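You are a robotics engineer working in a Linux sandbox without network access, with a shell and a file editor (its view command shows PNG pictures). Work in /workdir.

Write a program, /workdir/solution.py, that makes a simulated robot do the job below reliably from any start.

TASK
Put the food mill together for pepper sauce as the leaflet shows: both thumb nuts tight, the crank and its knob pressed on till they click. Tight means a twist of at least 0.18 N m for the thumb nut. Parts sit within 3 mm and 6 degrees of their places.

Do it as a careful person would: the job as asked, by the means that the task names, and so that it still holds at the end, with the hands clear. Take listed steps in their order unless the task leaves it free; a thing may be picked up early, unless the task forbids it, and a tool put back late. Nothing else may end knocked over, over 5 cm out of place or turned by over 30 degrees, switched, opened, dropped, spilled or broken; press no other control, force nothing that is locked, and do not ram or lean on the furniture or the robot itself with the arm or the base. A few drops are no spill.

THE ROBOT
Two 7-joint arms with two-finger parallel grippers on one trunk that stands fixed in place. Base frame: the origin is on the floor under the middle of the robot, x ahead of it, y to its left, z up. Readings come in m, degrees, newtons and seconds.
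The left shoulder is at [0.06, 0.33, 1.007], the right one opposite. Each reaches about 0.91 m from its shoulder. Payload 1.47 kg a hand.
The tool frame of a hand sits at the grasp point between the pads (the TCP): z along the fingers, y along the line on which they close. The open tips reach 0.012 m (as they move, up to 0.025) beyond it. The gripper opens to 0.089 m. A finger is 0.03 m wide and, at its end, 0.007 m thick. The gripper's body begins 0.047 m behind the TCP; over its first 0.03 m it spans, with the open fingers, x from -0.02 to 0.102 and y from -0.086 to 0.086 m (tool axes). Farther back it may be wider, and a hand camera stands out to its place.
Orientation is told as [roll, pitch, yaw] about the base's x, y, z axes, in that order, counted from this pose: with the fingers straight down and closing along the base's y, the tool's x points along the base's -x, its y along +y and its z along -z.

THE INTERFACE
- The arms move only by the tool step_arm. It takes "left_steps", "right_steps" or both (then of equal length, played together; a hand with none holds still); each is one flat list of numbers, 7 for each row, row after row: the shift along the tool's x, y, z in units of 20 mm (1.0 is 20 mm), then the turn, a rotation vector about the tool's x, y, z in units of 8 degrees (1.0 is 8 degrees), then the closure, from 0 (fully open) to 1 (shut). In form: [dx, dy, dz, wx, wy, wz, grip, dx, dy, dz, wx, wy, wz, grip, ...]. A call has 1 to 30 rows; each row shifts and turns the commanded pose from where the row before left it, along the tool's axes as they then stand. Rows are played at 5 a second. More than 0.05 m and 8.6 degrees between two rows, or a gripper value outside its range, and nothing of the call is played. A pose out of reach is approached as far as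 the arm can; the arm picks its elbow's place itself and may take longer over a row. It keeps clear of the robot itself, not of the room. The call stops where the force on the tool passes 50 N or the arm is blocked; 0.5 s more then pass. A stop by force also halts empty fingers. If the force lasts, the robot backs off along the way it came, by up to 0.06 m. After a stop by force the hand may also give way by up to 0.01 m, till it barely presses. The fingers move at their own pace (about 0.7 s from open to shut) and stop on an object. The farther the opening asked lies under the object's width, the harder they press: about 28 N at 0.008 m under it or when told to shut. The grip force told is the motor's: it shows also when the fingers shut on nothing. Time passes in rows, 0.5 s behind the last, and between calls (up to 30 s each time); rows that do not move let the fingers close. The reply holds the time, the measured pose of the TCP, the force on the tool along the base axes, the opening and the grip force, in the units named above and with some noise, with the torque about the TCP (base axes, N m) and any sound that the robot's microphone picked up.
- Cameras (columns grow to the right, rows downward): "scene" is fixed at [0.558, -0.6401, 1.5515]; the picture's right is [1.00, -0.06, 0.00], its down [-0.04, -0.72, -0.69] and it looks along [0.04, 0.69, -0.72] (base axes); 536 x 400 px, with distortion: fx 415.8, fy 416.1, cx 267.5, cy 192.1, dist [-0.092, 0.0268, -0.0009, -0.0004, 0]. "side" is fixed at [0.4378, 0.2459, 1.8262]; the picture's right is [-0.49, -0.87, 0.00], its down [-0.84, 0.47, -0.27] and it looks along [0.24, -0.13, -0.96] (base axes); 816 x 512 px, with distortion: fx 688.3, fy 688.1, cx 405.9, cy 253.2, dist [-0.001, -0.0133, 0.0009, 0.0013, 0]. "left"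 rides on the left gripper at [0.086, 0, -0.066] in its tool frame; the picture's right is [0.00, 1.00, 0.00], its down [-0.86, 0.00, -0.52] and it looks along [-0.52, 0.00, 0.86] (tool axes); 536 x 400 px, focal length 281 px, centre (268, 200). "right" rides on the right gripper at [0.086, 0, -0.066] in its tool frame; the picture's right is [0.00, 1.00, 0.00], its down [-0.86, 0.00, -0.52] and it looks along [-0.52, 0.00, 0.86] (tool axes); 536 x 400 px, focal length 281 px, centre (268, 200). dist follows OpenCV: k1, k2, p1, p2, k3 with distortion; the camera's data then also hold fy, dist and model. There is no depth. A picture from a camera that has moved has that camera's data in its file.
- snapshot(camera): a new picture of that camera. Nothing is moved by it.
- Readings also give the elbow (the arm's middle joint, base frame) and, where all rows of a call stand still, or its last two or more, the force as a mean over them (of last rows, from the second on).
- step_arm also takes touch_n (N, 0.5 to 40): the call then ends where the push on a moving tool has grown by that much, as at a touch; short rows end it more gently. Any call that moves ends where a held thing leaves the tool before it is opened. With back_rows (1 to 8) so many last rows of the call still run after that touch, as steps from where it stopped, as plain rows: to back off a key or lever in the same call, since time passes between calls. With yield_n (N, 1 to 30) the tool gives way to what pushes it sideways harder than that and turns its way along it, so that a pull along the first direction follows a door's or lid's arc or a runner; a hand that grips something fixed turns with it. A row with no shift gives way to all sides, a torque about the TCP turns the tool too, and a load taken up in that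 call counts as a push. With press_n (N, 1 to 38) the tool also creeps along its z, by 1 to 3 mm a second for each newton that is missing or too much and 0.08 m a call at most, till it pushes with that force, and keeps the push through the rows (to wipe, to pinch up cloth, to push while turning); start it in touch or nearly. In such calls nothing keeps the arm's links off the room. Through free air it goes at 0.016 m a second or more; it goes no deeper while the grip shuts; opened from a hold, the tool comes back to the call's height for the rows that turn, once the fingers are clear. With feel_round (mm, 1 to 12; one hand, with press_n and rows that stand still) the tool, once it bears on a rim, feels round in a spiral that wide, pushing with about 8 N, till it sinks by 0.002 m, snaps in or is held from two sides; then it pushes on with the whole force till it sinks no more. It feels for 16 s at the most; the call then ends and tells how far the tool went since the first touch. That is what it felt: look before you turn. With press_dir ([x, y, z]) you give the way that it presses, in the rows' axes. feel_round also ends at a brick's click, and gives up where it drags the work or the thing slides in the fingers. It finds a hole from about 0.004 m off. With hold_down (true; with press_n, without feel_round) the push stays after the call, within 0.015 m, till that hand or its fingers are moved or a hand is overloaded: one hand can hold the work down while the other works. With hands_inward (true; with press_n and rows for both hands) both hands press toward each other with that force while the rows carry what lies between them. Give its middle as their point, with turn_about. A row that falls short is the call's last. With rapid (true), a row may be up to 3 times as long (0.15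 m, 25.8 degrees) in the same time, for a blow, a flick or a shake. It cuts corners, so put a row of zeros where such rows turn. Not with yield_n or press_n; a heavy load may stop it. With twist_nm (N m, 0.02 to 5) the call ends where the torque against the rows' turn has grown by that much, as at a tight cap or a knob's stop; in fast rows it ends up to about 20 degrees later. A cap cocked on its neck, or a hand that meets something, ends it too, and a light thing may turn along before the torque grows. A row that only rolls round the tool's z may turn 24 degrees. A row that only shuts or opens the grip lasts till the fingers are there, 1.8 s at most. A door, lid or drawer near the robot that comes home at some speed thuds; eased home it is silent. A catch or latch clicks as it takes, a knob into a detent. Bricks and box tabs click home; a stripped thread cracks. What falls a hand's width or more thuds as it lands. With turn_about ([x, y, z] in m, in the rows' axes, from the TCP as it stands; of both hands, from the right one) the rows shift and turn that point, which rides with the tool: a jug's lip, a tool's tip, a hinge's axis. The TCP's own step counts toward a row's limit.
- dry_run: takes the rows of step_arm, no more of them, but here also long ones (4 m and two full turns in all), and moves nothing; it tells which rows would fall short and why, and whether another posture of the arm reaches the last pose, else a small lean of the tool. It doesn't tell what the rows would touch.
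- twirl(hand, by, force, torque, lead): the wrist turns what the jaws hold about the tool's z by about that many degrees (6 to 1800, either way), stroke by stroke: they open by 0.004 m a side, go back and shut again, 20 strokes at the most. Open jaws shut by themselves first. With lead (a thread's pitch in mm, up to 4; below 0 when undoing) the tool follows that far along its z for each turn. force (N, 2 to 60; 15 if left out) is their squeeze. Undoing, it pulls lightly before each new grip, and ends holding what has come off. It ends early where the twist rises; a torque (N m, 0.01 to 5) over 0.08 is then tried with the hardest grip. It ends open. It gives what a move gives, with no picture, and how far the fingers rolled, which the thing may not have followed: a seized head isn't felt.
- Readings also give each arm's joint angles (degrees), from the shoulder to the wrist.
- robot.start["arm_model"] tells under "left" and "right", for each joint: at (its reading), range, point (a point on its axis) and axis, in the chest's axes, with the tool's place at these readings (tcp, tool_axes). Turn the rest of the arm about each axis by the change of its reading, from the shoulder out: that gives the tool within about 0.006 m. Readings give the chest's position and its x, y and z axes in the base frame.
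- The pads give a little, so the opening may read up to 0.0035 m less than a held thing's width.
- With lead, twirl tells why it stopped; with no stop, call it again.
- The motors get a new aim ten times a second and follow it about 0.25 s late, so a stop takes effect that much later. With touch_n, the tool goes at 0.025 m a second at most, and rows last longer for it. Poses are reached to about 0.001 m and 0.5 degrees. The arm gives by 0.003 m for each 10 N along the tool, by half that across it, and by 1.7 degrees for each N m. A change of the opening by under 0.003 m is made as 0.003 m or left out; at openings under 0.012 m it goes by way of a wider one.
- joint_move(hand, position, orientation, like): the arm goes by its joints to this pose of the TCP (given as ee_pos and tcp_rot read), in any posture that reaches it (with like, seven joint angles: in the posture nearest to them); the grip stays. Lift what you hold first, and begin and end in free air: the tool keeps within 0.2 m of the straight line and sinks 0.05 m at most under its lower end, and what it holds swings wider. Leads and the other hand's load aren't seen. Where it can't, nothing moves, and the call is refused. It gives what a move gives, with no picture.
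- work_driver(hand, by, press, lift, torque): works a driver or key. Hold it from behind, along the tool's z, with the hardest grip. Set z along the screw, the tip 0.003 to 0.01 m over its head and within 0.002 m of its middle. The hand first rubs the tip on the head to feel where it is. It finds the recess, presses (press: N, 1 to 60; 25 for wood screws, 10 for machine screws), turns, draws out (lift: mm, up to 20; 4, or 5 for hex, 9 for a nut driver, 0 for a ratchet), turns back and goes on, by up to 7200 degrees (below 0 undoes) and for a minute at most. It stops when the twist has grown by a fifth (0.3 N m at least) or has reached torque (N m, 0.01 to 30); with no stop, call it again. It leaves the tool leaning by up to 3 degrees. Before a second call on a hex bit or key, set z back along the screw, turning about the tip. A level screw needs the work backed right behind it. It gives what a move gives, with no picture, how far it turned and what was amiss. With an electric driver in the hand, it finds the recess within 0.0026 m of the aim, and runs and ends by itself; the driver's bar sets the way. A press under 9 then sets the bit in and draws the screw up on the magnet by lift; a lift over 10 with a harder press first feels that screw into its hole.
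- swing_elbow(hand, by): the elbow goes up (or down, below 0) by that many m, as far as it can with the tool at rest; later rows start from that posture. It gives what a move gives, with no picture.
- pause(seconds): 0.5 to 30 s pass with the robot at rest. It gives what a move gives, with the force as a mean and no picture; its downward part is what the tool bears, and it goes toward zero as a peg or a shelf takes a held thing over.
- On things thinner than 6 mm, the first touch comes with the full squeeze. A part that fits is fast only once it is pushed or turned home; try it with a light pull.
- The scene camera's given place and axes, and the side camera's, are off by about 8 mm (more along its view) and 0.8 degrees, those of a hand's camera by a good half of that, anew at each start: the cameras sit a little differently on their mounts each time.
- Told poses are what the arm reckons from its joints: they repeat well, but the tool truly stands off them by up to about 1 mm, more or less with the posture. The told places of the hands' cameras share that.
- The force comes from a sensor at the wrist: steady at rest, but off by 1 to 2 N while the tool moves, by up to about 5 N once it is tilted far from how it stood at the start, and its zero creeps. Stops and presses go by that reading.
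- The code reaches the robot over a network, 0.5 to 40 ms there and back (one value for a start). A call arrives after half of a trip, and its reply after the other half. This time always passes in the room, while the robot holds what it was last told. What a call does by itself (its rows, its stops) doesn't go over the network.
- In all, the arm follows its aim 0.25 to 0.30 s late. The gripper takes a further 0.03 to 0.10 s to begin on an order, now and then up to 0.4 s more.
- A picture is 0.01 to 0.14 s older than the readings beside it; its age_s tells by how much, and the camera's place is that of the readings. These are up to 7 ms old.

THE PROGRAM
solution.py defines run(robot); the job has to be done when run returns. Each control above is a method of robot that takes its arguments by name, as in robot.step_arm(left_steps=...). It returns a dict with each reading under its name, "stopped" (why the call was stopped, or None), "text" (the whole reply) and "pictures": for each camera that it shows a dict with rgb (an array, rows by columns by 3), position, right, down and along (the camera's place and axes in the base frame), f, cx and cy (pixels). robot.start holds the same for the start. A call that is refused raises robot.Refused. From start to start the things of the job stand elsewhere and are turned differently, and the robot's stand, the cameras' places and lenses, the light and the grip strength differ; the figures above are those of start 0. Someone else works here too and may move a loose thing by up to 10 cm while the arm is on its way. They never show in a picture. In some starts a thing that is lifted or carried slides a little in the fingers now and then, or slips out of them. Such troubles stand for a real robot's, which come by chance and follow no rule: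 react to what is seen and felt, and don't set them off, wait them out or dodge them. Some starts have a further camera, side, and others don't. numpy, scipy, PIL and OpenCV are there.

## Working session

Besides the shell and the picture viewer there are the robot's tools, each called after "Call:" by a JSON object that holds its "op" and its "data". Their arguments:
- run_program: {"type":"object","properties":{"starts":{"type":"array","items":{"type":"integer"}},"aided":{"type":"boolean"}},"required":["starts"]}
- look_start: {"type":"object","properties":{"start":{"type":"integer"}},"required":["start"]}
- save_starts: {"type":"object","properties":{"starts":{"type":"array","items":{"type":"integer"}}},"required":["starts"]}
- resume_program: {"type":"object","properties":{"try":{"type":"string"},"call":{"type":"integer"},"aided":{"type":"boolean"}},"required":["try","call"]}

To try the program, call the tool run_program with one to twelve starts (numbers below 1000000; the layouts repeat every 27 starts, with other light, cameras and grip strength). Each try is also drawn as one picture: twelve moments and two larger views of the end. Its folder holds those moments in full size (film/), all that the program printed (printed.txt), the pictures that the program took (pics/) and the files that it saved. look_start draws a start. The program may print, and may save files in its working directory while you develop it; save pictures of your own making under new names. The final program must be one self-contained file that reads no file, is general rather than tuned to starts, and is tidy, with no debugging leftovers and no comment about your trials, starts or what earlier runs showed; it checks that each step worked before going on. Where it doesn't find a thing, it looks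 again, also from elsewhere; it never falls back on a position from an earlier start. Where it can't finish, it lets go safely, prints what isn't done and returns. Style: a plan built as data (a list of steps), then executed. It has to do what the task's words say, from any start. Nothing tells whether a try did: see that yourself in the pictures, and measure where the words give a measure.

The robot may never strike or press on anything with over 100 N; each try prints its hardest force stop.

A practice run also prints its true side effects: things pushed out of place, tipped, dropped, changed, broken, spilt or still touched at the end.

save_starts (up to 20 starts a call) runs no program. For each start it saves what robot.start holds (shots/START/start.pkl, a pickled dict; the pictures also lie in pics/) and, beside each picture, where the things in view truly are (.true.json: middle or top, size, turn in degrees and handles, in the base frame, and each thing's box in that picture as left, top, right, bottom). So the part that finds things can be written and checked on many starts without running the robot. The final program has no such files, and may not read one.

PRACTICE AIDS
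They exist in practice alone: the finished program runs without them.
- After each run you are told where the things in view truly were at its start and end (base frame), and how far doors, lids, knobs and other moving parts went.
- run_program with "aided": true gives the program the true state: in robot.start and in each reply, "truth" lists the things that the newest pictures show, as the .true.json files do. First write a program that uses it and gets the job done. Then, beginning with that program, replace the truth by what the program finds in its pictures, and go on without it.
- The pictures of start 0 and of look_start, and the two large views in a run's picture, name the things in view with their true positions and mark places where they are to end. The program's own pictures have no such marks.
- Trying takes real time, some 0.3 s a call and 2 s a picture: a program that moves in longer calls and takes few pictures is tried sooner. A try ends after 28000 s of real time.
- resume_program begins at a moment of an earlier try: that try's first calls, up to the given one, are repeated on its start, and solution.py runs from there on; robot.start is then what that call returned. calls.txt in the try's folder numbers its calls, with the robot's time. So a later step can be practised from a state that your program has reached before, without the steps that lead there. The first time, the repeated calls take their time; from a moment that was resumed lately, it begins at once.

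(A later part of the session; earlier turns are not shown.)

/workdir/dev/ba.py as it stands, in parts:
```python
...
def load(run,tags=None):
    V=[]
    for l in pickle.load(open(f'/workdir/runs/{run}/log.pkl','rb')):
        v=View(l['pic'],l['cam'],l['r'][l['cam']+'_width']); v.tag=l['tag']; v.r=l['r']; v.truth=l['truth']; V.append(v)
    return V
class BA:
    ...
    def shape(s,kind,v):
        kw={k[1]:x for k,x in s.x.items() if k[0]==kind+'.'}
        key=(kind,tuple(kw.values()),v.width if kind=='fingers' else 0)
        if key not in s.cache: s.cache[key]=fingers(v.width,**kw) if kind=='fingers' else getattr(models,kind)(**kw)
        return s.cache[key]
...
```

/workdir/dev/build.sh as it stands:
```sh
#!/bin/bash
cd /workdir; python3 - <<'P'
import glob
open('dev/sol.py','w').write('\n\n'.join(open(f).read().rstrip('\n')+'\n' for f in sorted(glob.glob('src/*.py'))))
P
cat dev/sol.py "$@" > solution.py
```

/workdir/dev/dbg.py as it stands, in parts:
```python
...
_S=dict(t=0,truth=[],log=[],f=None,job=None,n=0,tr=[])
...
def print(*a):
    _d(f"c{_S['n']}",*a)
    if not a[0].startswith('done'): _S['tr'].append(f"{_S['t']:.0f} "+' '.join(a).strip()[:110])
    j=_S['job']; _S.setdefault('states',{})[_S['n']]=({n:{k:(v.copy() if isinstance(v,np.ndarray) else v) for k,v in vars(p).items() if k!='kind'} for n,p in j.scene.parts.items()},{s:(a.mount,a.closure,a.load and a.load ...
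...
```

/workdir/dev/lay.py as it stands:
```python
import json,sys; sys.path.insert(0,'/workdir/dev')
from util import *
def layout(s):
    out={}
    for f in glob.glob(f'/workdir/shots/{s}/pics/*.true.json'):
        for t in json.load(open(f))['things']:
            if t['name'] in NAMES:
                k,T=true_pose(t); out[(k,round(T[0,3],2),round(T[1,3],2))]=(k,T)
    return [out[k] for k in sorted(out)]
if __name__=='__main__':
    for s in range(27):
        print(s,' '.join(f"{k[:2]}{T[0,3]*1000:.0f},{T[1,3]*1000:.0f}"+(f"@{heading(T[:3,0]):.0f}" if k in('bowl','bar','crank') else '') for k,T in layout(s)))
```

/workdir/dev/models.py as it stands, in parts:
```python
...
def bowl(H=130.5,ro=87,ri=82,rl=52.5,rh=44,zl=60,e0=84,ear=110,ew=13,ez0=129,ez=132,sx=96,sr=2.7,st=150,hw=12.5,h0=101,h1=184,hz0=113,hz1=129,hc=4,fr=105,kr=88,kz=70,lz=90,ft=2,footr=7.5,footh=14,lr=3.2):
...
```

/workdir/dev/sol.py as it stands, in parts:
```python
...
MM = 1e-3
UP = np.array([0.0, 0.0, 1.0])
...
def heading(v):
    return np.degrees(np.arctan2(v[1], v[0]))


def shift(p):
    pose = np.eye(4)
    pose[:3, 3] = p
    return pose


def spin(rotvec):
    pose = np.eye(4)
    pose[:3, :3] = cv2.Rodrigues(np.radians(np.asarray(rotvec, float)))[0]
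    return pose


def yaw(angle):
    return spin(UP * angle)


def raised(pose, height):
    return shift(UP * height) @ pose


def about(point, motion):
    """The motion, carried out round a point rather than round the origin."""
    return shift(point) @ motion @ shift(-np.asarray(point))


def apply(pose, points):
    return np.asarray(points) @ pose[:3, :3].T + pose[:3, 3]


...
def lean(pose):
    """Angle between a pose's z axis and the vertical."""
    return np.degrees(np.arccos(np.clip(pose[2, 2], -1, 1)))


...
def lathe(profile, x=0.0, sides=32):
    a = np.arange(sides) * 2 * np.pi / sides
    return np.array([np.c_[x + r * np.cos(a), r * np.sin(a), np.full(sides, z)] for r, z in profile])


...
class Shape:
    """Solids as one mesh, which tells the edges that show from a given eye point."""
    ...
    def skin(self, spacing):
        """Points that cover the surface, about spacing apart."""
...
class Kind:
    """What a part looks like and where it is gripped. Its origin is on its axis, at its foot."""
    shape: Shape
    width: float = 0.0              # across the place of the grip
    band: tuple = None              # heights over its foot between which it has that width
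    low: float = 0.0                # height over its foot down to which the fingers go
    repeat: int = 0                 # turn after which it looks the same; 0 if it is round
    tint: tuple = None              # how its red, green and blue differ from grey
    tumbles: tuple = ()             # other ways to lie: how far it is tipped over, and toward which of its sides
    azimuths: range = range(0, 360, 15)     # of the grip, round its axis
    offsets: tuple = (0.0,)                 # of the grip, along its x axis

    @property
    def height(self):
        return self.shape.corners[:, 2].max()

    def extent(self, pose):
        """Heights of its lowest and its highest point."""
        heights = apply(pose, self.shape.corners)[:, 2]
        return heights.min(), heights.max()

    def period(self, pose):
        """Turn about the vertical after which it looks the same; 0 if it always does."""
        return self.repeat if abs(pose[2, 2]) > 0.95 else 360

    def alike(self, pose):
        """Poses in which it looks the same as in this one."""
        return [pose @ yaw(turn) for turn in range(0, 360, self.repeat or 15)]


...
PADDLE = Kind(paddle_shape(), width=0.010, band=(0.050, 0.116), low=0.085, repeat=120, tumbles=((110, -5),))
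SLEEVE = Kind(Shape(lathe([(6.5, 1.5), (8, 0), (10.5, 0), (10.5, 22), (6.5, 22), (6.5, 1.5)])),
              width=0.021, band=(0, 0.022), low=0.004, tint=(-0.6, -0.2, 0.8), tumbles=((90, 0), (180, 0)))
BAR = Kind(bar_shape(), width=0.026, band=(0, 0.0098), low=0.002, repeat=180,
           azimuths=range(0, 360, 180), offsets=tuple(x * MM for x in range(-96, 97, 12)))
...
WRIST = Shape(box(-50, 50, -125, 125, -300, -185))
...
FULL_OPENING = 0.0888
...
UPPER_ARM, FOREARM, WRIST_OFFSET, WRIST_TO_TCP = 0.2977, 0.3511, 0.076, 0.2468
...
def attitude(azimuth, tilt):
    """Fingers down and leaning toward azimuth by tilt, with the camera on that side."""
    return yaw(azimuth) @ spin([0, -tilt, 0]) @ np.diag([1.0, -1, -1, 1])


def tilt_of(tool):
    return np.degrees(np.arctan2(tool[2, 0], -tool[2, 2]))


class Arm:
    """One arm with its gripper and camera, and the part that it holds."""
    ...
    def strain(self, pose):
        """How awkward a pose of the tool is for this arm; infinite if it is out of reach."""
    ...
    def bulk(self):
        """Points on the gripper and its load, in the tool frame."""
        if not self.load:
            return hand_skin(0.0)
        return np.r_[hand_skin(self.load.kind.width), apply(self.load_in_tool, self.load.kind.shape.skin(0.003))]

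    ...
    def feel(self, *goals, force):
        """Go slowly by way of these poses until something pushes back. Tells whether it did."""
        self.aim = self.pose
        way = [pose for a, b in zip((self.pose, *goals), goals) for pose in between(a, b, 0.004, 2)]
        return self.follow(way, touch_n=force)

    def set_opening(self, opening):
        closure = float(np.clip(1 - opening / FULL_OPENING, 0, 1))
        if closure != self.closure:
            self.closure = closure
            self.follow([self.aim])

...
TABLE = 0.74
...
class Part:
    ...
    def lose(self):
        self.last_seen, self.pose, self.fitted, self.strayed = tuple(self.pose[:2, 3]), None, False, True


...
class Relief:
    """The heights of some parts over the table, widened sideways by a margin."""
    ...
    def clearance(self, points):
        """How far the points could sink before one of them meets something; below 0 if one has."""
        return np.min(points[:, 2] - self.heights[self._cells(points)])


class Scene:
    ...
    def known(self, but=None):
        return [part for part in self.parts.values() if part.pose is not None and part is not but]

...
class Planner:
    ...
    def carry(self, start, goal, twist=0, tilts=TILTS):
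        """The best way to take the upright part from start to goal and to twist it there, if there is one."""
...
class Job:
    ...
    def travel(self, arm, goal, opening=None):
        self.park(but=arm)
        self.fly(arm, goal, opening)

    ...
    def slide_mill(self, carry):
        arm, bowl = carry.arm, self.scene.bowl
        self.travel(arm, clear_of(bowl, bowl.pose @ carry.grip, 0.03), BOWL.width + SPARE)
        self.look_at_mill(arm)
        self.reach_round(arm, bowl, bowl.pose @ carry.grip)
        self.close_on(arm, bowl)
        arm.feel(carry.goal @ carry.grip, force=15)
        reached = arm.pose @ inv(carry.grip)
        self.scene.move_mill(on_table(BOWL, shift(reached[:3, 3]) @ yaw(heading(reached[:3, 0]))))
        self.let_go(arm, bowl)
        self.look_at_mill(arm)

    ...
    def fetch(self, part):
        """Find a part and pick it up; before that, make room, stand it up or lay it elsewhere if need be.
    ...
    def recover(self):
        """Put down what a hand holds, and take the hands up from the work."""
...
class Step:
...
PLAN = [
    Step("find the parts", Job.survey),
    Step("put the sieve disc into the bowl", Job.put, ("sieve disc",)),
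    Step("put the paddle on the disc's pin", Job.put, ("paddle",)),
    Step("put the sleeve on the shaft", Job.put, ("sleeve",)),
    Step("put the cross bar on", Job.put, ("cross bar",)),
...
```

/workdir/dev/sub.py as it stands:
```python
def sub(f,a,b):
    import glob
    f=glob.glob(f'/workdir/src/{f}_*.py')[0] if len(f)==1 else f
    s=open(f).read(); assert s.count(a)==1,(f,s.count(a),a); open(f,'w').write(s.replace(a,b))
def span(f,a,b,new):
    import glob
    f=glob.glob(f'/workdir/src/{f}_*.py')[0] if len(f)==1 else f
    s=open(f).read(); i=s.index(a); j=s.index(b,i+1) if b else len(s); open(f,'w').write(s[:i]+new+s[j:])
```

```bash
cd /workdir && sed -n 55,125p runs/020_start2/dbg.txt | cut -c1-190; python3 -c "
import pickle;s=pickle.load(open('shots/0/start.pkl','rb'));print(s['arm_model']['right']['range'])"; ls runs/020_start2; sed -n 255,262p runs/020_start2/calls.txt | cut -c1-300
```

```text
273 take right nut right tilt15>15 az-45>45 from[729 -148 740] to[657 -3 887] lean0>0 cost1.8
289   v34 track_loose right nut q0.93/0.94 e[-0.5 -0.0 -0.1] 2.3s
294   c160 r {'touch_n': 6} [732.2 -151.4 770.9] F [-0.1 0.0 -0.5] Mz -0.01 w 0.0405 0.0
304 c164 done: tumble near right nut
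331   v39 spot right nut q0.68/0.76 e[-0.9 -1.1 -0.8] lean90.0/90 7.4s
331 take right nut right tilt60>60 az68>68 from[816 -41 753] to[668 -187 753] lean90>90 cost1.8
350   v40 track_loose right nut q0.64/1.00 e[-0.6 0.2 -0.9] lean90.0/90 2.4s
356   c190 r {'touch_n': 6} [816.7 -40.3 766.9] F [1.6 0.6 0.3] Mz 0.17 w 0.04 0.1
364   c194 r {'touch_n': 4} [668.3 -185.5 766.4] F [1.5 0.3 0.8] Mz 0.17 w 0.0269 27.8 stopped in row 6 (right hand): touch
366   v41 track_loose right nut q0.68/1.00 e[-0.3 0.9 -0.8] lean90.0/90 3.6s
366 take right nut right tilt-15>60 az68>68 from[665 -185 753] to[669 -182 746] lean90>15 cost1.8
375   v42 track_loose right nut q0.88/1.00 e[-1.2 0.5 -0.8] lean90.0/90 9.7s
388   c202 r {'touch_n': 6} [670.2 -169.3 770.8] F [-0.3 -0.1 -0.5] Mz 0.0 w 0.0407 0.1
394   c205 r {'touch_n': 4} [665.2 -192.7 766.1] F [1.6 0.1 0.4] Mz 0.19 w 0.0265 27.7 stopped in row 6 (right hand): touch
396   v43 track_loose right nut q0.88/1.00 e[-0.5 0.6 -0.0] 3.2s
396 take right nut right tilt15>15 az8>53 from[668 -180 740] to[657 -3 887] lean0>0 cost0.5
405   v44 track_loose right nut q0.95/1.00 e[-0.4 0.5 -0.1] 2.3s
410   c213 r {'touch_n': 6} [672.9 -180.1 771.2] F [0.0 0.3 -0.4] Mz -0.02 w 0.0405 0.1
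415   c217 r {'touch_n': 4} [675.5 -179.8 771.1] F [0.3 0.5 -0.5] Mz -0.02 w 0.0265 27.9 stopped in row 6 (right hand): touch
417   v45 track_loose right nut q0.97/1.00 e[0.3 -0.1 -0.1] 2.3s
422 c222 done: rest right nut
422 take crank right tilt25>25 az41>75 from[745 -199 740] to[667 -58 774] lean0>0 cost2.0
427   v46 track_loose crank q0.66/1.00 e[0.2 0.4 0.4] a0.9 0.3s
432   c230 r {'touch_n': 6} [745.8 -198.7 775.8] F [0.3 0.5 0.0] Mz -0.02 w 0.0375 0.1
438 c233 done: tumble crank
456   v51 spot crank q0.80/0.99 e[1.1 -0.7 0.4] a-0.2 17.0s
456 take crank right tilt25>25 az-28>45 from[562 -139 740] to[667 -58 774] lean0>0 cost6.2
482   v52 track_loose crank q0.65/0.57 e[0.6 -0.8 0.4] a0.5 4.4s
491   c255 r {'touch_n': 6} [561.5 -139.1 776.4] F [0.0 0.5 -0.5] Mz -0.03 w 0.0375 0.2
498   c258 r {} [618.0 -18.3 894.7] F [-0.4 0.1 -1.1] Mz 0.01 w 0.0223 27.8 right hand out of reach, approached as far as the arm can: row 2 (row 2: the arm is stretched; short by 0.017 m an
498   c259 r {} [617.4 -19.3 893.5] F [-0.4 0.7 -1.0] Mz 0.03 w 0.0223 27.7 right hand out of reach, approached as far as the arm can: row 1 (row 1: the arm is stretched; short by 0.017 m an
499   c260 r {} [617.7 -19.4 891.1] F [-0.3 0.4 -1.1] Mz 0.03 w 0.0223 28.1 right hand out of reach, approached as far as the arm can: row 1 (row 1: the arm is stretched; short by 0.015 m an
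499 c260   trouble: the right arm doesn't reach its aim
505   c263 r {'touch_n': 4} [604.6 -123.2 776.3] F [0.6 0.6 0.2] Mz 0.02 w 0.0223 27.8 stopped in row 6 (right hand): touch
508   v53 track_loose crank q0.80/0.56 e[-0.7 0.5 0.4] a-1.9 4.7s
515 take crank right tilt25>25 az86>75 from[604 -124 740] to[667 -58 774] lean0>0 cost2.7
518   v54 track_loose crank q0.84/1.00 e[-0.2 0.7 0.3] a0.0 4.2s
527   c274 r {'touch_n': 6} [604.1 -123.1 776.0] F [0.5 1.0 -0.1] Mz 0.03 w 0.0368 0.1
532   c277 r {} [683.4 -74.3 882.8] F [-0.2 0.6 -0.7] Mz 0.03 w 0.0221 28.4 right hand out of reach, approached as far as the arm can: row 1 (row 1: the arm is stretched; short by 0.004 m an
532   c278 r {} [682.0 -73.1 880.3] F [-0.1 0.8 -0.8] Mz 0.01 w 0.0221 28.2 right hand out of reach, approached as far as the arm can: row 1 (row 1: the arm is stretched; short by 0.018 m an
533   c279 r {} [681.5 -73.6 878.8] F [-0.3 0.7 -1.1] Mz 0.02 w 0.0221 27.9 right hand out of reach, approached as far as the arm can: row 1 (row 1: the arm is stretched; short by 0.018 m an
533 c279   trouble: the right arm doesn't reach its aim
539   c282 r {'touch_n': 4} [613.6 -122.8 775.8] F [0.6 1.0 0.7] Mz 0.02 w 0.0221 28.4 stopped in row 6 (right hand): touch
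541   v55 track_loose crank q0.78/1.00 e[-0.2 0.4 0.3] a0.5 4.7s
548 take crank right tilt25>25 az68>75 from[613 -123 740] to[667 -58 774] lean0>0 cost2.2
551   v56 track_loose crank q0.80/1.00 e[-0.7 0.2 0.3] a0.4 4.9s
559   c292 r {'touch_n': 6} [613.0 -122.9 776.6] F [0.8 1.0 -0.1] Mz 0.03 w 0.0368 0.0
566   c295 r {} [662.5 -24.4 912.1] F [-0.1 1.1 -1.4] Mz 0.03 w 0.0223 27.6 right hand out of reach, approached as far as the arm can: row 2 (row 2: the arm is stretched; short by 0.016 m an
566   c296 r {} [662.5 -24.8 911.3] F [0.2 0.8 -1.5] Mz 0.02 w 0.0223 27.8 right hand out of reach, approached as far as the arm can: row 1 (row 1: the arm is stretched; short by 0.017 m and
567   c297 r {} [661.2 -25.1 910.2] F [0.1 0.8 -1.0] Mz 0.03 w 0.0223 28.2 right hand out of reach, approached as far as the arm can: row 1 (row 1: the arm is stretched; short by 0.016 m and
567 c297   trouble: the right arm doesn't reach its aim
573   c299 r {'touch_n': 4} [615.9 -122.7 776.4] F [0.8 1.1 0.3] Mz 0.02 w 0.0223 27.9 stopped in row 7 (right hand): touch
575   v57 track_loose crank q0.76/1.00 e[-0.4 0.4 0.3] a0.3 4.9s
583 take crank right tilt25>25 az63>75 from[616 -123 740] to[667 -58 774] lean0>0 cost2.1
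586   v58 track_loose crank q0.78/1.00 e[-0.4 0.4 0.3] a0.3 4.7s
594   c309 r {'touch_n': 6} [615.7 -122.3 776.6] F [0.8 1.1 0.0] Mz 0.02 w 0.0368 0.1
601 c313 done: tumble near crank
628   v63 spot crank q0.57/0.76 e[-1.5 2.0 -10.6] a-2.1 lean0.0/18 16.7s
628 take crank right tilt35>35 az80>120 from[597 -23 740] to[667 -58 774] lean0>0 cost6.0
654   v64 track_loose crank q0.73/0.80 e[0.1 0.6 -10.6] a2.1 lean180.0/18 4.0s
654 c335   trouble: the crank needs another grip
662 take crank left tilt50>-35 az54>-171 from[597 -23 763] to[631 -122 758] lean180>95 cost3.1
674   v65 track_loose crank q0.66/0.74 e[1.0 1.4 -10.6] a1.6 lean180.0/18 5.8s
682   c345 l {'touch_n': 6} [591.0 -32.0 769.6] F [2.5 0.3 -1.5] Mz 0.2 w 0.0375 0.2
694   c349 l {'touch_n': 4} [626.0 -123.0 768.7] F [1.1 1.0 -0.5] Mz -0.06 w 0.0232 27.7 stopped in row 6 (left hand): touch
697   v66 track_loose crank q0.22/1.00 e[-32.7 -28.5 22.9] a119.2 lean90.0/11 19.4s
741   v71 spot crank q0.65/1.00 e[-0.3 -2.3 -7.6] a0.2 lean180.0/11 18.1s
741 c369   trouble: no hand gets at the crank where it lies
784   v76 spot crank q0.82/1.00 e[-0.1 -2.1 -7.6] a0.5 lean180.0/11 19.5s
784 c386   trouble: no hand gets at the crank where it lies
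825   v81 spot crank q0.73/1.00 e[-0.4 -2.1 -7.6] a0.1 lean180.0/11 18.7s
[[-175.0, 175.0], [-116.0, 118.0], [-175.0, 175.0], [-3.0, 181.0], [-175.0, 175.0], [-95.0, 178.0], [-175.0, 175.0]]
calls.txt
dbg.txt
film
film.png
log.pkl
pics
printed.txt
solution.py
states.pkl
255 490.6 s step_arm
256 491.6 s step_arm
257 496.3 s step_arm
258 497.5 s step_arm
259 498.3 s step_arm
260 499.0 s step_arm
261 502.5 s step_arm
262 503.5 s step_arm
```

```bash
cd /workdir && cat > /tmp/p.py <<'E'


def run(robot):
    s=robot.start
    print({k:v for k,v in s.items() if k.startswith('right_')})
    a=Arm(robot,'right'); pose=a.pose
    x, y, z = (a.shoulder - pose[:3, 3]) @ pose[:3, :3]
    out, up = np.hypot(x, y) - WRIST_OFFSET, -z - WRIST_TO_TCP
    print(a.shoulder,np.hypot(out,up),heading([-x,y]),tilt_of(pose),heading(pose[:3,0]))
E
bash dev/build.sh /tmp/p.py
```

```text
(no output)
```

Call:
{"op": "resume_program", "data": {"try": "020_start2", "call": 258, "aided": true}}

```text
start 2: the program ran to its end; ended at 498 s after 0 calls; force stops 0; side effects: fm crank is still touched; picture: runs/021_start2/film.png
truly, at the start (base frame, m): food mill bowl middle [0.709, 0.099, 0.815], turned -91.0 degrees; sieve disc middle [0.598, 0.289, 0.751], turned 169.0 degrees; mill paddle middle [0.772, 0.312, 0.799], turned -66.0 degrees; spacer sleeve middle [0.696, 0.413, 0.751], turned -170.0 degrees; cross bar middle [0.667, -0.058, 0.748], turned 2.0 degrees; thumb nut middle [0.547, -0.125, 0.748], turned 158.0 degrees; thumb nut middle [0.633, -0.171, 0.748], turned -164.0 degrees; mill crank middle [0.728, -0.225, 0.751], turned -124.0 degrees; crank knob middle [0.711, -0.131, 0.759], turned 159.0 degrees; jar lid middle [0.598, 0.659, 0.757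], turned -180.0 degrees; rubber bung middle [0.618, 0.549, 0.753], turned -180.0 degrees
truly, at the end (base frame, m): food mill bowl middle [0.706, 0.093, 0.815], turned -90.0 degrees; sieve disc middle [0.598, 0.289, 0.751], turned 169.0 degrees; mill paddle middle [0.772, 0.312, 0.799], turned -66.0 degrees; spacer sleeve middle [0.73, 0.21, 0.751], turned -106.0 degrees; cross bar middle [0.667, -0.061, 0.748], turned 0.0 degrees; thumb nut middle [0.548, -0.124, 0.748], turned 169.0 degrees; thumb nut middle [0.67, -0.181, 0.748], turned 141.0 degrees; mill crank middle [0.619, -0.058, 0.892], turned -69.0 degrees; crank knob middle [0.709, -0.127, 0.759], turned 161.0 degrees; rubber bung middle [0.618, 0.549, 0.753], turned -180.0 degrees; jar lid middle [0.598, 0.659, 0.757], turned -180.0 degrees; airlock cap middle [0.713, 0.564, 0.748], turned 180.0 degrees; airlock middle [0.728, 0.664, 0.779], turned 180.0 degrees; drying block middle [0.728, 0.664, 0.751], turned -90.0 degrees
truly, parts that move: gift box left front ear turns from 90 (shut) to 0 (open) degrees: -0 at the start, -0 to -0 on the way, -0 at the end; gift box left inner wall turns from 90 (shut) to 0 (open) degrees: -0 at the start, -0 to -0 on the way, -0 at the end; gift box left wall top turns from 90 (shut) to 0 (open) degrees: -0 at the start, -0 to -0 on the way, -0 at the end; gift box left outer wall turns from 90 (shut) to 0 (open) degrees: -0 at the start, -0 to -0 on the way, -0 at the end; gift box front wall turns from 90 (shut) to 0 (open) degrees: 0 at the start, 0 to 0 on the way, 0 at the end; gift box left back ear turns from 90 (shut) to 0 (open) degrees: 0 at the start, 0 to 0 on the way, 0 at the end; gift box left lid wing turns from 90 (shut) to 0 (open) degrees: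 0 at the start, 0 to 0 on the way, 0 at the end
{'right_ee_pos': [0.6182, -0.0183, 0.8947], 'right_tcp_rot': [0.1, -17.6, -121.1], 'right_wrist_force': [-0.4, 0.1, -1.1], 'right_moment': [-0.02, -0.03, 0.01], 'right_width': 0.0223, 'right_grip_force': 27.9, 'right_joint angles': [23.5, 68.7, 43.8, 25.1, -46.1, 109.1, -19.5], 'right_elbow': [0.3091, -0.182, 1.0779]}
[ 0.0602 -0.3301  1.007 ] 0.6476229056856528 -29.362442577039065 -17.600025151633005 58.9
```

```bash
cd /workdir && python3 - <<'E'
import sys; sys.path.insert(0,'dev')
from sub import *
sub('a','''    azimuths: range = range(0, 360, 15)     # of''','''    reversible: bool = False        # its two ends are alike
    azimuths: range = range(0, 360, 15)     # of''')
sub('a','''        return [pose @ yaw(turn) for turn in range(0, 360, self.repeat or 15)]''',
'''        ends = [pose]
        if self.reversible and lean(pose) > 45:
            ends.append(pose @ about(UP * self.height / 2, spin([180, 0, 0])))
        return [end @ yaw(turn) for end in ends for turn in range(0, 360, self.repeat or 15)]''')
span('a','SLEEVE = Kind','BAR = Kind','''SLEEVE = Kind(Shape(lathe([(6.5, 0), (10.5, 0), (10.5, 22), (6.5, 22), (6.5, 0)])),
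              width=0.021, band=(0, 0.022), low=0.004, tint=(-0.6, -0.2, 0.8), tumbles=((90, 0),), reversible=True)
''')
sub('f','arm.feel(carry.goal @ carry.grip, force=15)','arm.feel(raised(arm.pose, 0.0015), raised(carry.goal @ carry.grip, 0.0015), force=25)')
E
cat > dev/drop.py <<'E'


# ======== recovery test: lay parts down tumbled on purpose
def _tumble(job,name,near):
    part=job.scene.parts[name]; c=job.fetch(part); arm=c.arm
    rng=np.random.default_rng(int(_S['t']*10)+_S['n'])
    b=job.scene.bowl.pose[:3,3]; sg=1 if arm.side=='left' else -1
    rel=Relief(job.scene.known(but=part),0.012); wide=Relief([p for p in job.scene.known(but=part) if not p.fitted],0.03)
    for k in range(6000):
        p=[b[0]+rng.uniform(-.08,.06),b[1]+sg*(rng.uniform(.10,.135+k*4e-5) if near else rng.uniform(.2,.4)),TABLE+.065]
        g=shift(p)@attitude(heading(np.array(p)-arm.shoulder)+rng.uniform(-50,50),rng.choice([-35,65]))
        if arm.strain(g)<np.inf and arm.strain(raised(g,.15))<np.inf and rel.clearance(apply(g,np.r_[arm.bulk(),WRIST.skin(.02)]))>0 and p[0]>.62 and wide.clearance(apply(g@arm.load_in_tool,part.kind.shape.corners)*[1,1,0]+UP*TABLE)>-MM: break
    else: job.recover(); return
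    job.travel(arm,g); arm.load=None; arm.set_opening(FULL_OPENING); part.lose()
def _tum(n): return [Step('tumble '+n,_tumble,(n,0)),Step('tumble near '+n,_tumble,(n,1))]
_P=[]
for _s in PLAN:
    if _s.action is Job.put and _s.arguments[0] in ('sleeve','crank','knob'): _P+=_tum(_s.arguments[0])
    if _s.action is not Job.tighten: _P.append(_s)
PLAN[:]=_P
E
bash dev/build.sh dev/dbg.py dev/drop.py; python3 -c "import solution"; timeout 550 python3 dev/t4.py 2>&1 | tail -5
```

```text
22 l15:9>-6 l20:-14>0 l15:4>4 l30:-1>-90o7c4 l15:-37>8 [l5,150] r20:-20>40 [r30,120] l20:-36>-30 (l15,0) r25:15>15 (r25,45) 1s
23 l15:-5>-5 l20:-23>7 l15:9>-6 l25:2>-83o8c3 l15:-44>1 [l0,240] r15:10>40 [r10,150] l20:-33>-23 (r20,60) r20:21>21 (r15,45) 1s
24 l15:4>4 l20:-21>-1 l15:10>-5 l25:-2>-91o8c5 l15:-42>3 [l10,150] l25:-43>-13 [l35,120] l20:-38>-61 (l20,15) r25:16>31 (r30,45) 1s
25 l15:1>1 l15:-11>-10 l15:-0>-0 l20:0>-85o-87c9 l15:-47>-2 [l0,240] r15:12>42 [r20,150] r20:37>20 (r25,60) r15:17>17 (r20,60) 1s
26 l15:-0>-0 l20:-7>-6 l15:1>1 l20:-1>-96o-15c4 l15:-50>10 [l0,240] r15:17>47 [l0,240] l20:-21>-36 (r25,60) r15:9>9 (r15,45) 1s
```

```bash
cd /workdir && grep -n "reversible" src/*.py | cut -c1-140; grep -n "force=25" src/f_job.py; tail -8 solution.py | cut -c1-150; ls runs | tail -3
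```

```text
src/a_geom.py:226:    reversible: bool = False        # its two ends are alike
src/a_geom.py:246:        if self.reversible and lean(pose) > 45:
src/a_geom.py:257:              width=0.021, band=(0, 0.022), low=0.004, tint=(-0.6, -0.2, 0.8), tumbles=((90, 0),), reversible=True)
222:        arm.feel(raised(arm.pose, 0.0015), raised(carry.goal @ carry.grip, 0.0015), force=25)
    else: job.recover(); return
    job.travel(arm,g); arm.load=None; arm.set_opening(FULL_OPENING); part.lose()
def _tum(n): return [Step('tumble '+n,_tumble,(n,0)),Step('tumble near '+n,_tumble,(n,1))]
_P=[]
for _s in PLAN:
    if _s.action is Job.put and _s.arguments[0] in ('sleeve','crank','knob'): _P+=_tum(_s.arguments[0])
    if _s.action is not Job.tighten: _P.append(_s)
PLAN[:]=_P
020_start1
020_start2
021_start2
```

Call:
{"op": "run_program", "data": {"starts": [19,20,21], "aided": true}}

```text
start 19: the program ran to its end; ended at 1117 s after 529 calls; force stops 0; side effects: none; picture: runs/022_start19/film.png
truly, at the start (base frame, m): food mill bowl middle [0.712, 0.096, 0.815], turned -83.0 degrees; sieve disc middle [0.576, 0.34, 0.751], turned 179.0 degrees; mill paddle middle [0.75, 0.307, 0.799], turned -71.0 degrees; spacer sleeve middle [0.699, 0.402, 0.751], turned 150.0 degrees; cross bar middle [0.634, -0.078, 0.748], turned -4.0 degrees; thumb nut middle [0.642, -0.138, 0.748], turned -173.0 degrees; thumb nut middle [0.569, -0.169, 0.748], turned 170.0 degrees; mill crank middle [0.651, -0.215, 0.751], turned -63.0 degrees; crank knob middle [0.772, -0.186, 0.759], turned 162.0 degrees
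truly, at the end (base frame, m): food mill bowl middle [0.712, 0.096, 0.815], turned -83.0 degrees; sieve disc middle [0.664, 0.09, 0.811], turned 116.0 degrees; mill paddle middle [0.663, 0.09, 0.861], turned -83.0 degrees; spacer sleeve middle [0.663, 0.089, 0.858], turned 132.0 degrees; cross bar middle [0.663, 0.09, 0.879], turned -83.0 degrees; thumb nut middle [0.675, -0.005, 0.895], turned 157.0 degrees; thumb nut middle [0.651, 0.186, 0.895], turned 171.0 degrees; mill crank middle [0.776, -0.039, 0.75], turned -53.0 degrees; crank knob middle [0.772, -0.186, 0.759], turned 162.0 degrees; rubber bung middle [0.618, 0.549, 0.753], turned 180.0 degrees; gift box left front ear middle [0.57, -0.551, 0.741], turned to -0.0 degrees (shut 90.0, open 0.0); gift box left inner wall middle [0.649, -0.479, 0.741], turned to -0.0 degrees (shut 90.0, open 0.0); gift box left wall top middle [0.649, -0.51, 0.741], turned to -0.0 degrees (shut 90.0, open 0.0); gift box left outer wall middle [0.649, -0.541, 0.741], turned to -0.0 degrees (shut 90.0, open 0.0); jar lid middle [0.598, 0.659, 0.757], turned 180.0 degrees; airlock cap middle [0.713, 0.564, 0.748], turned 180.0 degrees
truly, parts that move: gift box left front ear turns from 90 (shut) to 0 (open) degrees: -0 at the start, -0 to -0 on the way, -0 at the end; gift box left inner wall turns from 90 (shut) to 0 (open) degrees: -0 at the start, -0 to -0 on the way, -0 at the end; gift box left wall top turns from 90 (shut) to 0 (open) degrees: -0 at the start, -0 to -0 on the way, -0 at the end; gift box left outer wall turns from 90 (shut) to 0 (open) degrees: -0 at the start, -0 to -0 on the way, -0 at the end; gift box front wall turns from 90 (shut) to 0 (open) degrees: 0 at the start, 0 to 0 on the way, 0 at the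 end; gift box left back ear turns from 90 (shut) to 0 (open) degrees: 0 at the start, 0 to 0 on the way, 0 at the end; gift box left lid wing turns from 90 (shut) to 0 (open) degrees: 0 at the start, 0 to 0 on the way, 0 at the end
649 trouble: no hand gets at the crank where it lies
689 trouble: no hand gets at the crank where it lies
730 trouble: no hand gets at the crank where it lies
770 trouble: no hand gets at the crank where it lies
810 trouble: no hand gets at the crank where it lies
848 trouble: no hand gets at the crank where it lies
887 trouble: no hand gets at the crank where it lies
928 trouble: no hand gets at the crank where it lies
1012 trouble: no hand gets at the crank where it lies
1052 trouble: no hand gets at the crank where it lies
1094 trouble: no hand gets at the crank where it lies
1117 not done: put the crank on the shaft; press the crank till it clicks; tumble knob; tumble near knob; put the k cpu 360s

start 20: the program ran to its end; ended at 1863 s after 1005 calls; force stops 0; side effects: none; picture: runs/022_start20/film.png
truly, at the start (base frame, m): food mill bowl middle [0.706, 0.107, 0.815], turned -86.0 degrees; sieve disc middle [0.595, 0.294, 0.751], turned -180.0 degrees; mill paddle middle [0.788, 0.292, 0.799], turned -91.0 degrees; spacer sleeve middle [0.689, 0.299, 0.751], turned 179.0 degrees; cross bar middle [0.693, -0.077, 0.748], turned 2.0 degrees; thumb nut middle [0.534, -0.055, 0.748], turned 176.0 degrees; thumb nut middle [0.565, -0.169, 0.748], turned 170.0 degrees; mill crank middle [0.64, -0.191, 0.751], turned -119.0 degrees; crank knob middle [0.754, -0.161, 0.759], turned -169.0 degrees
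truly, at the end (base frame, m): food mill bowl middle [0.706, 0.107, 0.815], turned -87.0 degrees; sieve disc middle [0.657, 0.105, 0.811], turned 179.0 degrees; mill paddle middle [0.657, 0.104, 0.861], turned -87.0 degrees; spacer sleeve middle [0.658, 0.104, 0.858], turned -1.0 degrees; cross bar middle [0.657, 0.104, 0.879], turned -87.0 degrees; thumb nut middle [0.651, 0.2, 0.895], turned 176.0 degrees; thumb nut middle [0.662, 0.009, 0.895], turned 156.0 degrees; mill crank middle [0.763, -0.043, 0.75], turned -56.0 degrees; crank knob middle [0.754, -0.161, 0.759], turned -169.0 degrees; gift box left front ear middle [0.571, -0.55, 0.741], turned to -0.0 degrees (shut 90.0, open 0.0); rubber bung middle [0.618, 0.549, 0.753], turned -180.0 degrees; gift box left inner wall middle [0.649, -0.479, 0.741], turned to -0.0 degrees (shut 90.0, open 0.0); gift box left wall top middle [0.649, -0.51, 0.741], turned to -0.0 degrees (shut 90.0, open 0.0); gift box left outer wall middle [0.649, -0.541, 0.741], turned to -0.0 degrees (shut 90.0, open 0.0); jar lid middle [0.598, 0.659, 0.757], turned -180.0 degrees; airlock cap middle [0.713, 0.564, 0.748], turned 180.0 degrees
truly, parts that move: gift box left front ear turns from 90 (shut) to 0 (open) degrees: -0 at the start, -0 to -0 on the way, -0 at the end; gift box left inner wall turns from 90 (shut) to 0 (open) degrees: -0 at the start, -0 to -0 on the way, -0 at the end; gift box left wall top turns from 90 (shut) to 0 (open) degrees: -0 at the start, -0 to -0 on the way, -0 at the end; gift box left outer wall turns from 90 (shut) to 0 (open) degrees: -0 at the start, -0 to -0 on the way, -0 at the end; gift box front wall turns from 90 (shut) to 0 (open) degrees: 0 at the start, 0 to 0 on the way, 0 at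 the end; gift box left back ear turns from 90 (shut) to 0 (open) degrees: 0 at the start, 0 to 0 on the way, 0 at the end; gift box left lid wing turns from 90 (shut) to 0 (open) degrees: 0 at the start, 0 to 0 on the way, 0 at the end
1384 trouble: no hand gets at the crank where it lies
1426 trouble: no hand gets at the crank where it lies
1467 trouble: no hand gets at the crank where it lies
1509 trouble: no hand gets at the crank where it lies
1595 trouble: no hand gets at the crank where it lies
1635 trouble: no hand gets at the crank where it lies
1677 trouble: no hand gets at the crank where it lies
1717 trouble: no hand gets at the crank where it lies
1759 trouble: no hand gets at the crank where it lies
1798 trouble: no hand gets at the crank where it lies
1840 trouble: no hand gets at the crank where it lies
1863 not done: put the crank on the shaft; press the crank till it clicks; tumble knob; tumble near knob; put the k cpu 594s

start 21: the program ran to its end; ended at 728 s after 379 calls; force stops 0; side effects: none; picture: runs/022_start21/film.png
truly, at the start (base frame, m): food mill bowl middle [0.729, 0.103, 0.815], turned -91.0 degrees; sieve disc middle [0.584, 0.289, 0.751], turned -173.0 degrees; mill paddle middle [0.743, 0.299, 0.799], turned -95.0 degrees; spacer sleeve middle [0.782, 0.395, 0.751], turned -162.0 degrees; cross bar middle [0.634, -0.072, 0.748], turned 3.0 degrees; thumb nut middle [0.572, -0.134, 0.748], turned -161.0 degrees; thumb nut middle [0.573, -0.193, 0.748], turned 167.0 degrees; mill crank middle [0.658, -0.207, 0.751], turned -82.0 degrees; crank knob middle [0.748, -0.15, 0.759], turned 165.0 degrees
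truly, at the end (base frame, m): food mill bowl middle [0.73, 0.103, 0.815], turned -92.0 degrees; sieve disc middle [0.681, 0.105, 0.811], turned -172.0 degrees; mill paddle middle [0.681, 0.106, 0.861], turned -90.0 degrees; spacer sleeve middle [0.682, 0.106, 0.858], turned -137.0 degrees; cross bar middle [0.681, 0.105, 0.879], turned -92.0 degrees; thumb nut middle [0.684, 0.2, 0.895], turned 170.0 degrees; thumb nut middle [0.677, 0.008, 0.895], turned 126.0 degrees; mill crank middle [0.68, 0.075, 0.915], turned -93.0 degrees; crank knob middle [0.678, 0.042, 0.929], turned 9.0 degrees; rubber bung middle [0.618, 0.549, 0.753], turned 180.0 degrees; gift box left front ear middle [0.57, -0.551, 0.741], turned to -0.0 degrees (shut 90.0, open 0.0); gift box left inner wall middle [0.649, -0.479, 0.741], turned to -0.0 degrees (shut 90.0, open 0.0); gift box left wall top middle [0.649, -0.51, 0.741], turned to -0.0 degrees (shut 90.0, open 0.0); gift box left outer wall middle [0.649, -0.541, 0.741], turned to -0.0 degrees (shut 90.0, open 0.0); jar lid middle [0.598, 0.659, 0.757], turned 180.0 degrees; airlock cap middle [0.713, 0.564, 0.748], turned 180.0 degrees
truly, parts that move: gift box left front ear turns from 90 (shut) to 0 (open) degrees: -0 at the start, -0 to -0 on the way, -0 at the end; gift box left inner wall turns from 90 (shut) to 0 (open) degrees: -0 at the start, -0 to -0 on the way, -0 at the end; gift box left wall top turns from 90 (shut) to 0 (open) degrees: -0 at the start, -0 to -0 on the way, -0 at the end; gift box left outer wall turns from 90 (shut) to 0 (open) degrees: -0 at the start, -0 to -0 on the way, -0 at the end; gift box front wall turns from 90 (shut) to 0 (open) degrees: 0 at the start, 0 to 0 on the way, 0 at the end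; gift box left back ear turns from 90 (shut) to 0 (open) degrees: 0 at the start, 0 to 0 on the way, 0 at the end; gift box left lid wing turns from 90 (shut) to 0 (open) degrees: 0 at the start, 0 to 0 on the way, 0 at the end
311 trouble: the right nut isn't where it was
728 The food mill is put together. cpu 172s
```

```bash
cd /workdir && for s in 19 20; do echo == $s; grep -v "touch_n\|track_mill\|track_held\|track_fitted" runs/022_start$s/dbg.txt | awk '/start the right/{f=1} f' | cut -c1-170 | head -42; done
```

```text
== 19
463 c262 done: start the right thumb nut
463 take crank right tilt20>20 az26>7 from[638 -188 740] to[663 89 904] lean0>0 cost0.7
468   v75 track_loose crank q0.75/0.89 e[0.3 0.7 0.3] a-0.1 0.3s
477 c271 done: tumble crank
495   v80 spot crank q0.72/1.00 e[0.7 0.5 0.4] a0.5 19.1s
495 take crank right tilt20>20 az-28>22 from[611 -231 740] to[663 89 904] lean0>0 cost1.2
522   v81 track_loose crank q0.64/0.81 e[0.4 0.1 0.3] a0.4 5.5s
538 c295 done: tumble near crank
567   v86 spot crank q0.60/1.00 e[0.1 -0.1 -0.6] a0.7 lean90.0/90 16.3s
567 c313   trouble: no hand gets at the crank where it lies
606   v91 spot crank q0.55/1.00 e[-0.3 -0.1 -0.6] a1.5 lean90.0/90 16.1s
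626   v92 spot_fitted crank q0.34/0.86 e[-104.4 172.2 165.8] a148.7 lean0.0/90 0.2s
649   v97 spot crank q0.68/1.00 e[-2.4 3.0 -0.6] a0.1 lean90.0/90 17.2s
649 c347   trouble: no hand gets at the crank where it lies
689   v102 spot crank q0.56/1.00 e[0.4 0.4 -0.6] a0.9 lean90.0/90 17.8s
689 c363   trouble: no hand gets at the crank where it lies
730   v107 spot crank q0.55/1.00 e[0.4 0.1 -0.6] a1.0 lean90.0/90 17.4s
730 c379   trouble: no hand gets at the crank where it lies
770   v112 spot crank q0.57/1.00 e[0.0 0.3 -0.6] a1.4 lean90.0/90 16.1s
770 c395   trouble: no hand gets at the crank where it lies
810   v117 spot crank q0.60/1.00 e[0.1 0.5 -0.6] a0.5 lean90.0/90 15.5s
810 c411   trouble: no hand gets at the crank where it lies
848   v122 spot crank q0.66/1.00 e[0.3 -0.2 -0.6] a0.8 lean90.0/90 15.1s
848 c427   trouble: no hand gets at the crank where it lies
887   v127 spot crank q0.60/1.00 e[-0.1 -0.1 -0.6] a0.8 lean90.0/90 16.5s
887 c443   trouble: no hand gets at the crank where it lies
928   v132 spot crank q0.61/1.00 e[0.1 0.1 -0.6] a0.6 lean90.0/90 16.3s
928 c459   trouble: no hand gets at the crank where it lies
967   v137 spot crank q0.53/1.00 e[0.2 -0.2 -0.6] a1.9 lean90.0/90 16.6s
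988   v138 spot_fitted crank q0.35/0.98 e[-103.7 166.4 166.5] a149.3 lean0.0/90 0.2s
1012   v143 spot crank q0.68/1.00 e[-0.1 0.4 -0.7] a0.4 lean90.0/90 17.5s
1012 c493   trouble: no hand gets at the crank where it lies
1052   v148 spot crank q0.61/1.00 e[0.1 -0.2 -0.7] a1.5 lean90.0/90 18.1s
1052 c509   trouble: no hand gets at the crank where it lies
1094   v153 spot crank q0.61/1.00 e[0.1 0.0 -0.6] a1.4 lean90.0/90 17.2s
1094 c525   trouble: no hand gets at the crank where it lies
1115 c527 done: let go
1117 c528 done: take the hands clear
1117 c528 not done: put the crank on the shaft; press the crank till it clicks; tumble knob; tumble near knob; put the knob on the crank; press the knob till it clicks; s
== 20
1236 c757 done: start the right thumb nut
1236 take crank right tilt20>20 az16>48 from[656 -163 740] to[657 105 905] lean0>0 cost0.6
1242   v151 track_loose crank q0.64/0.57 e[0.4 1.7 0.4] a-1.5 0.4s
1250 c766 done: tumble crank
1270   v156 spot crank q0.63/1.00 e[3.1 1.2 0.4] a1.0 20.2s
1270 take crank right tilt20>20 az35>33 from[639 -305 740] to[657 105 905] lean0>0 cost0.7
1298   v157 track_loose crank q0.65/0.56 e[0.4 1.2 0.4] a-1.7 6.3s
1314 c790 done: tumble near crank
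1340   v162 spot crank q0.59/1.00 e[2.3 -0.8 -0.6] a0.7 lean90.0/90 20.4s
1340 c806   trouble: no hand gets at the crank where it lies
1384   v167 spot crank q0.67/1.00 e[1.9 -0.8 -0.6] a-0.2 lean90.0/90 19.2s
1384 c822   trouble: no hand gets at the crank where it lies
1426   v172 spot crank q0.64/1.00 e[2.4 -1.2 -0.6] a-0.3 lean90.0/90 17.5s
1426 c838   trouble: no hand gets at the crank where it lies
1467   v177 spot crank q0.57/1.00 e[2.7 1.3 -0.7] a1.4 lean90.0/90 18.5s
1467 c854   trouble: no hand gets at the crank where it lies
1509   v182 spot crank q0.71/1.00 e[2.4 -0.8 -0.6] a0.3 lean90.0/90 18.0s
1509 c870   trouble: no hand gets at the crank where it lies
1550   v187 spot crank q0.51/1.00 e[2.3 1.3 -0.6] a1.8 lean90.0/90 18.5s
1572   v188 spot_fitted crank q0.30/1.00 e[-93.8 179.1 166.0] a150.0 lean0.0/90 0.2s
1595   v193 spot crank q0.64/1.00 e[2.6 -0.8 -0.7] a0.9 lean90.0/90 18.1s
1595 c903   trouble: no hand gets at the crank where it lies
1635   v198 spot crank q0.59/1.00 e[2.2 1.8 -0.7] a0.9 lean90.0/90 17.7s
1635 c919   trouble: no hand gets at the crank where it lies
1677   v203 spot crank q0.62/1.00 e[0.4 2.0 -0.6] a-0.2 lean90.0/90 17.7s
1677 c936   trouble: no hand gets at the crank where it lies
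1717   v208 spot crank q0.55/1.00 e[2.2 1.8 -0.7] a1.4 lean90.0/90 16.9s
1717 c952   trouble: no hand gets at the crank where it lies
1759   v213 spot crank q0.70/1.00 e[2.6 -1.0 -0.6] a-0.5 lean90.0/90 16.8s
1759 c968   trouble: no hand gets at the crank where it lies
1798   v218 spot crank q0.56/1.00 e[0.1 1.6 -0.6] a-0.1 lean90.0/90 16.6s
1798 c984   trouble: no hand gets at the crank where it lies
1840   v223 spot crank q0.62/1.00 e[0.3 1.9 -0.6] a0.0 lean90.0/90 16.6s
1840 c1001   trouble: no hand gets at the crank where it lies
1861 c1003 done: let go
1863 c1004 done: take the hands clear
1863 c1004 not done: put the crank on the shaft; press the crank till it clicks; tumble knob; tumble near knob; put the knob on the crank; press the knob till it clicks; 
```

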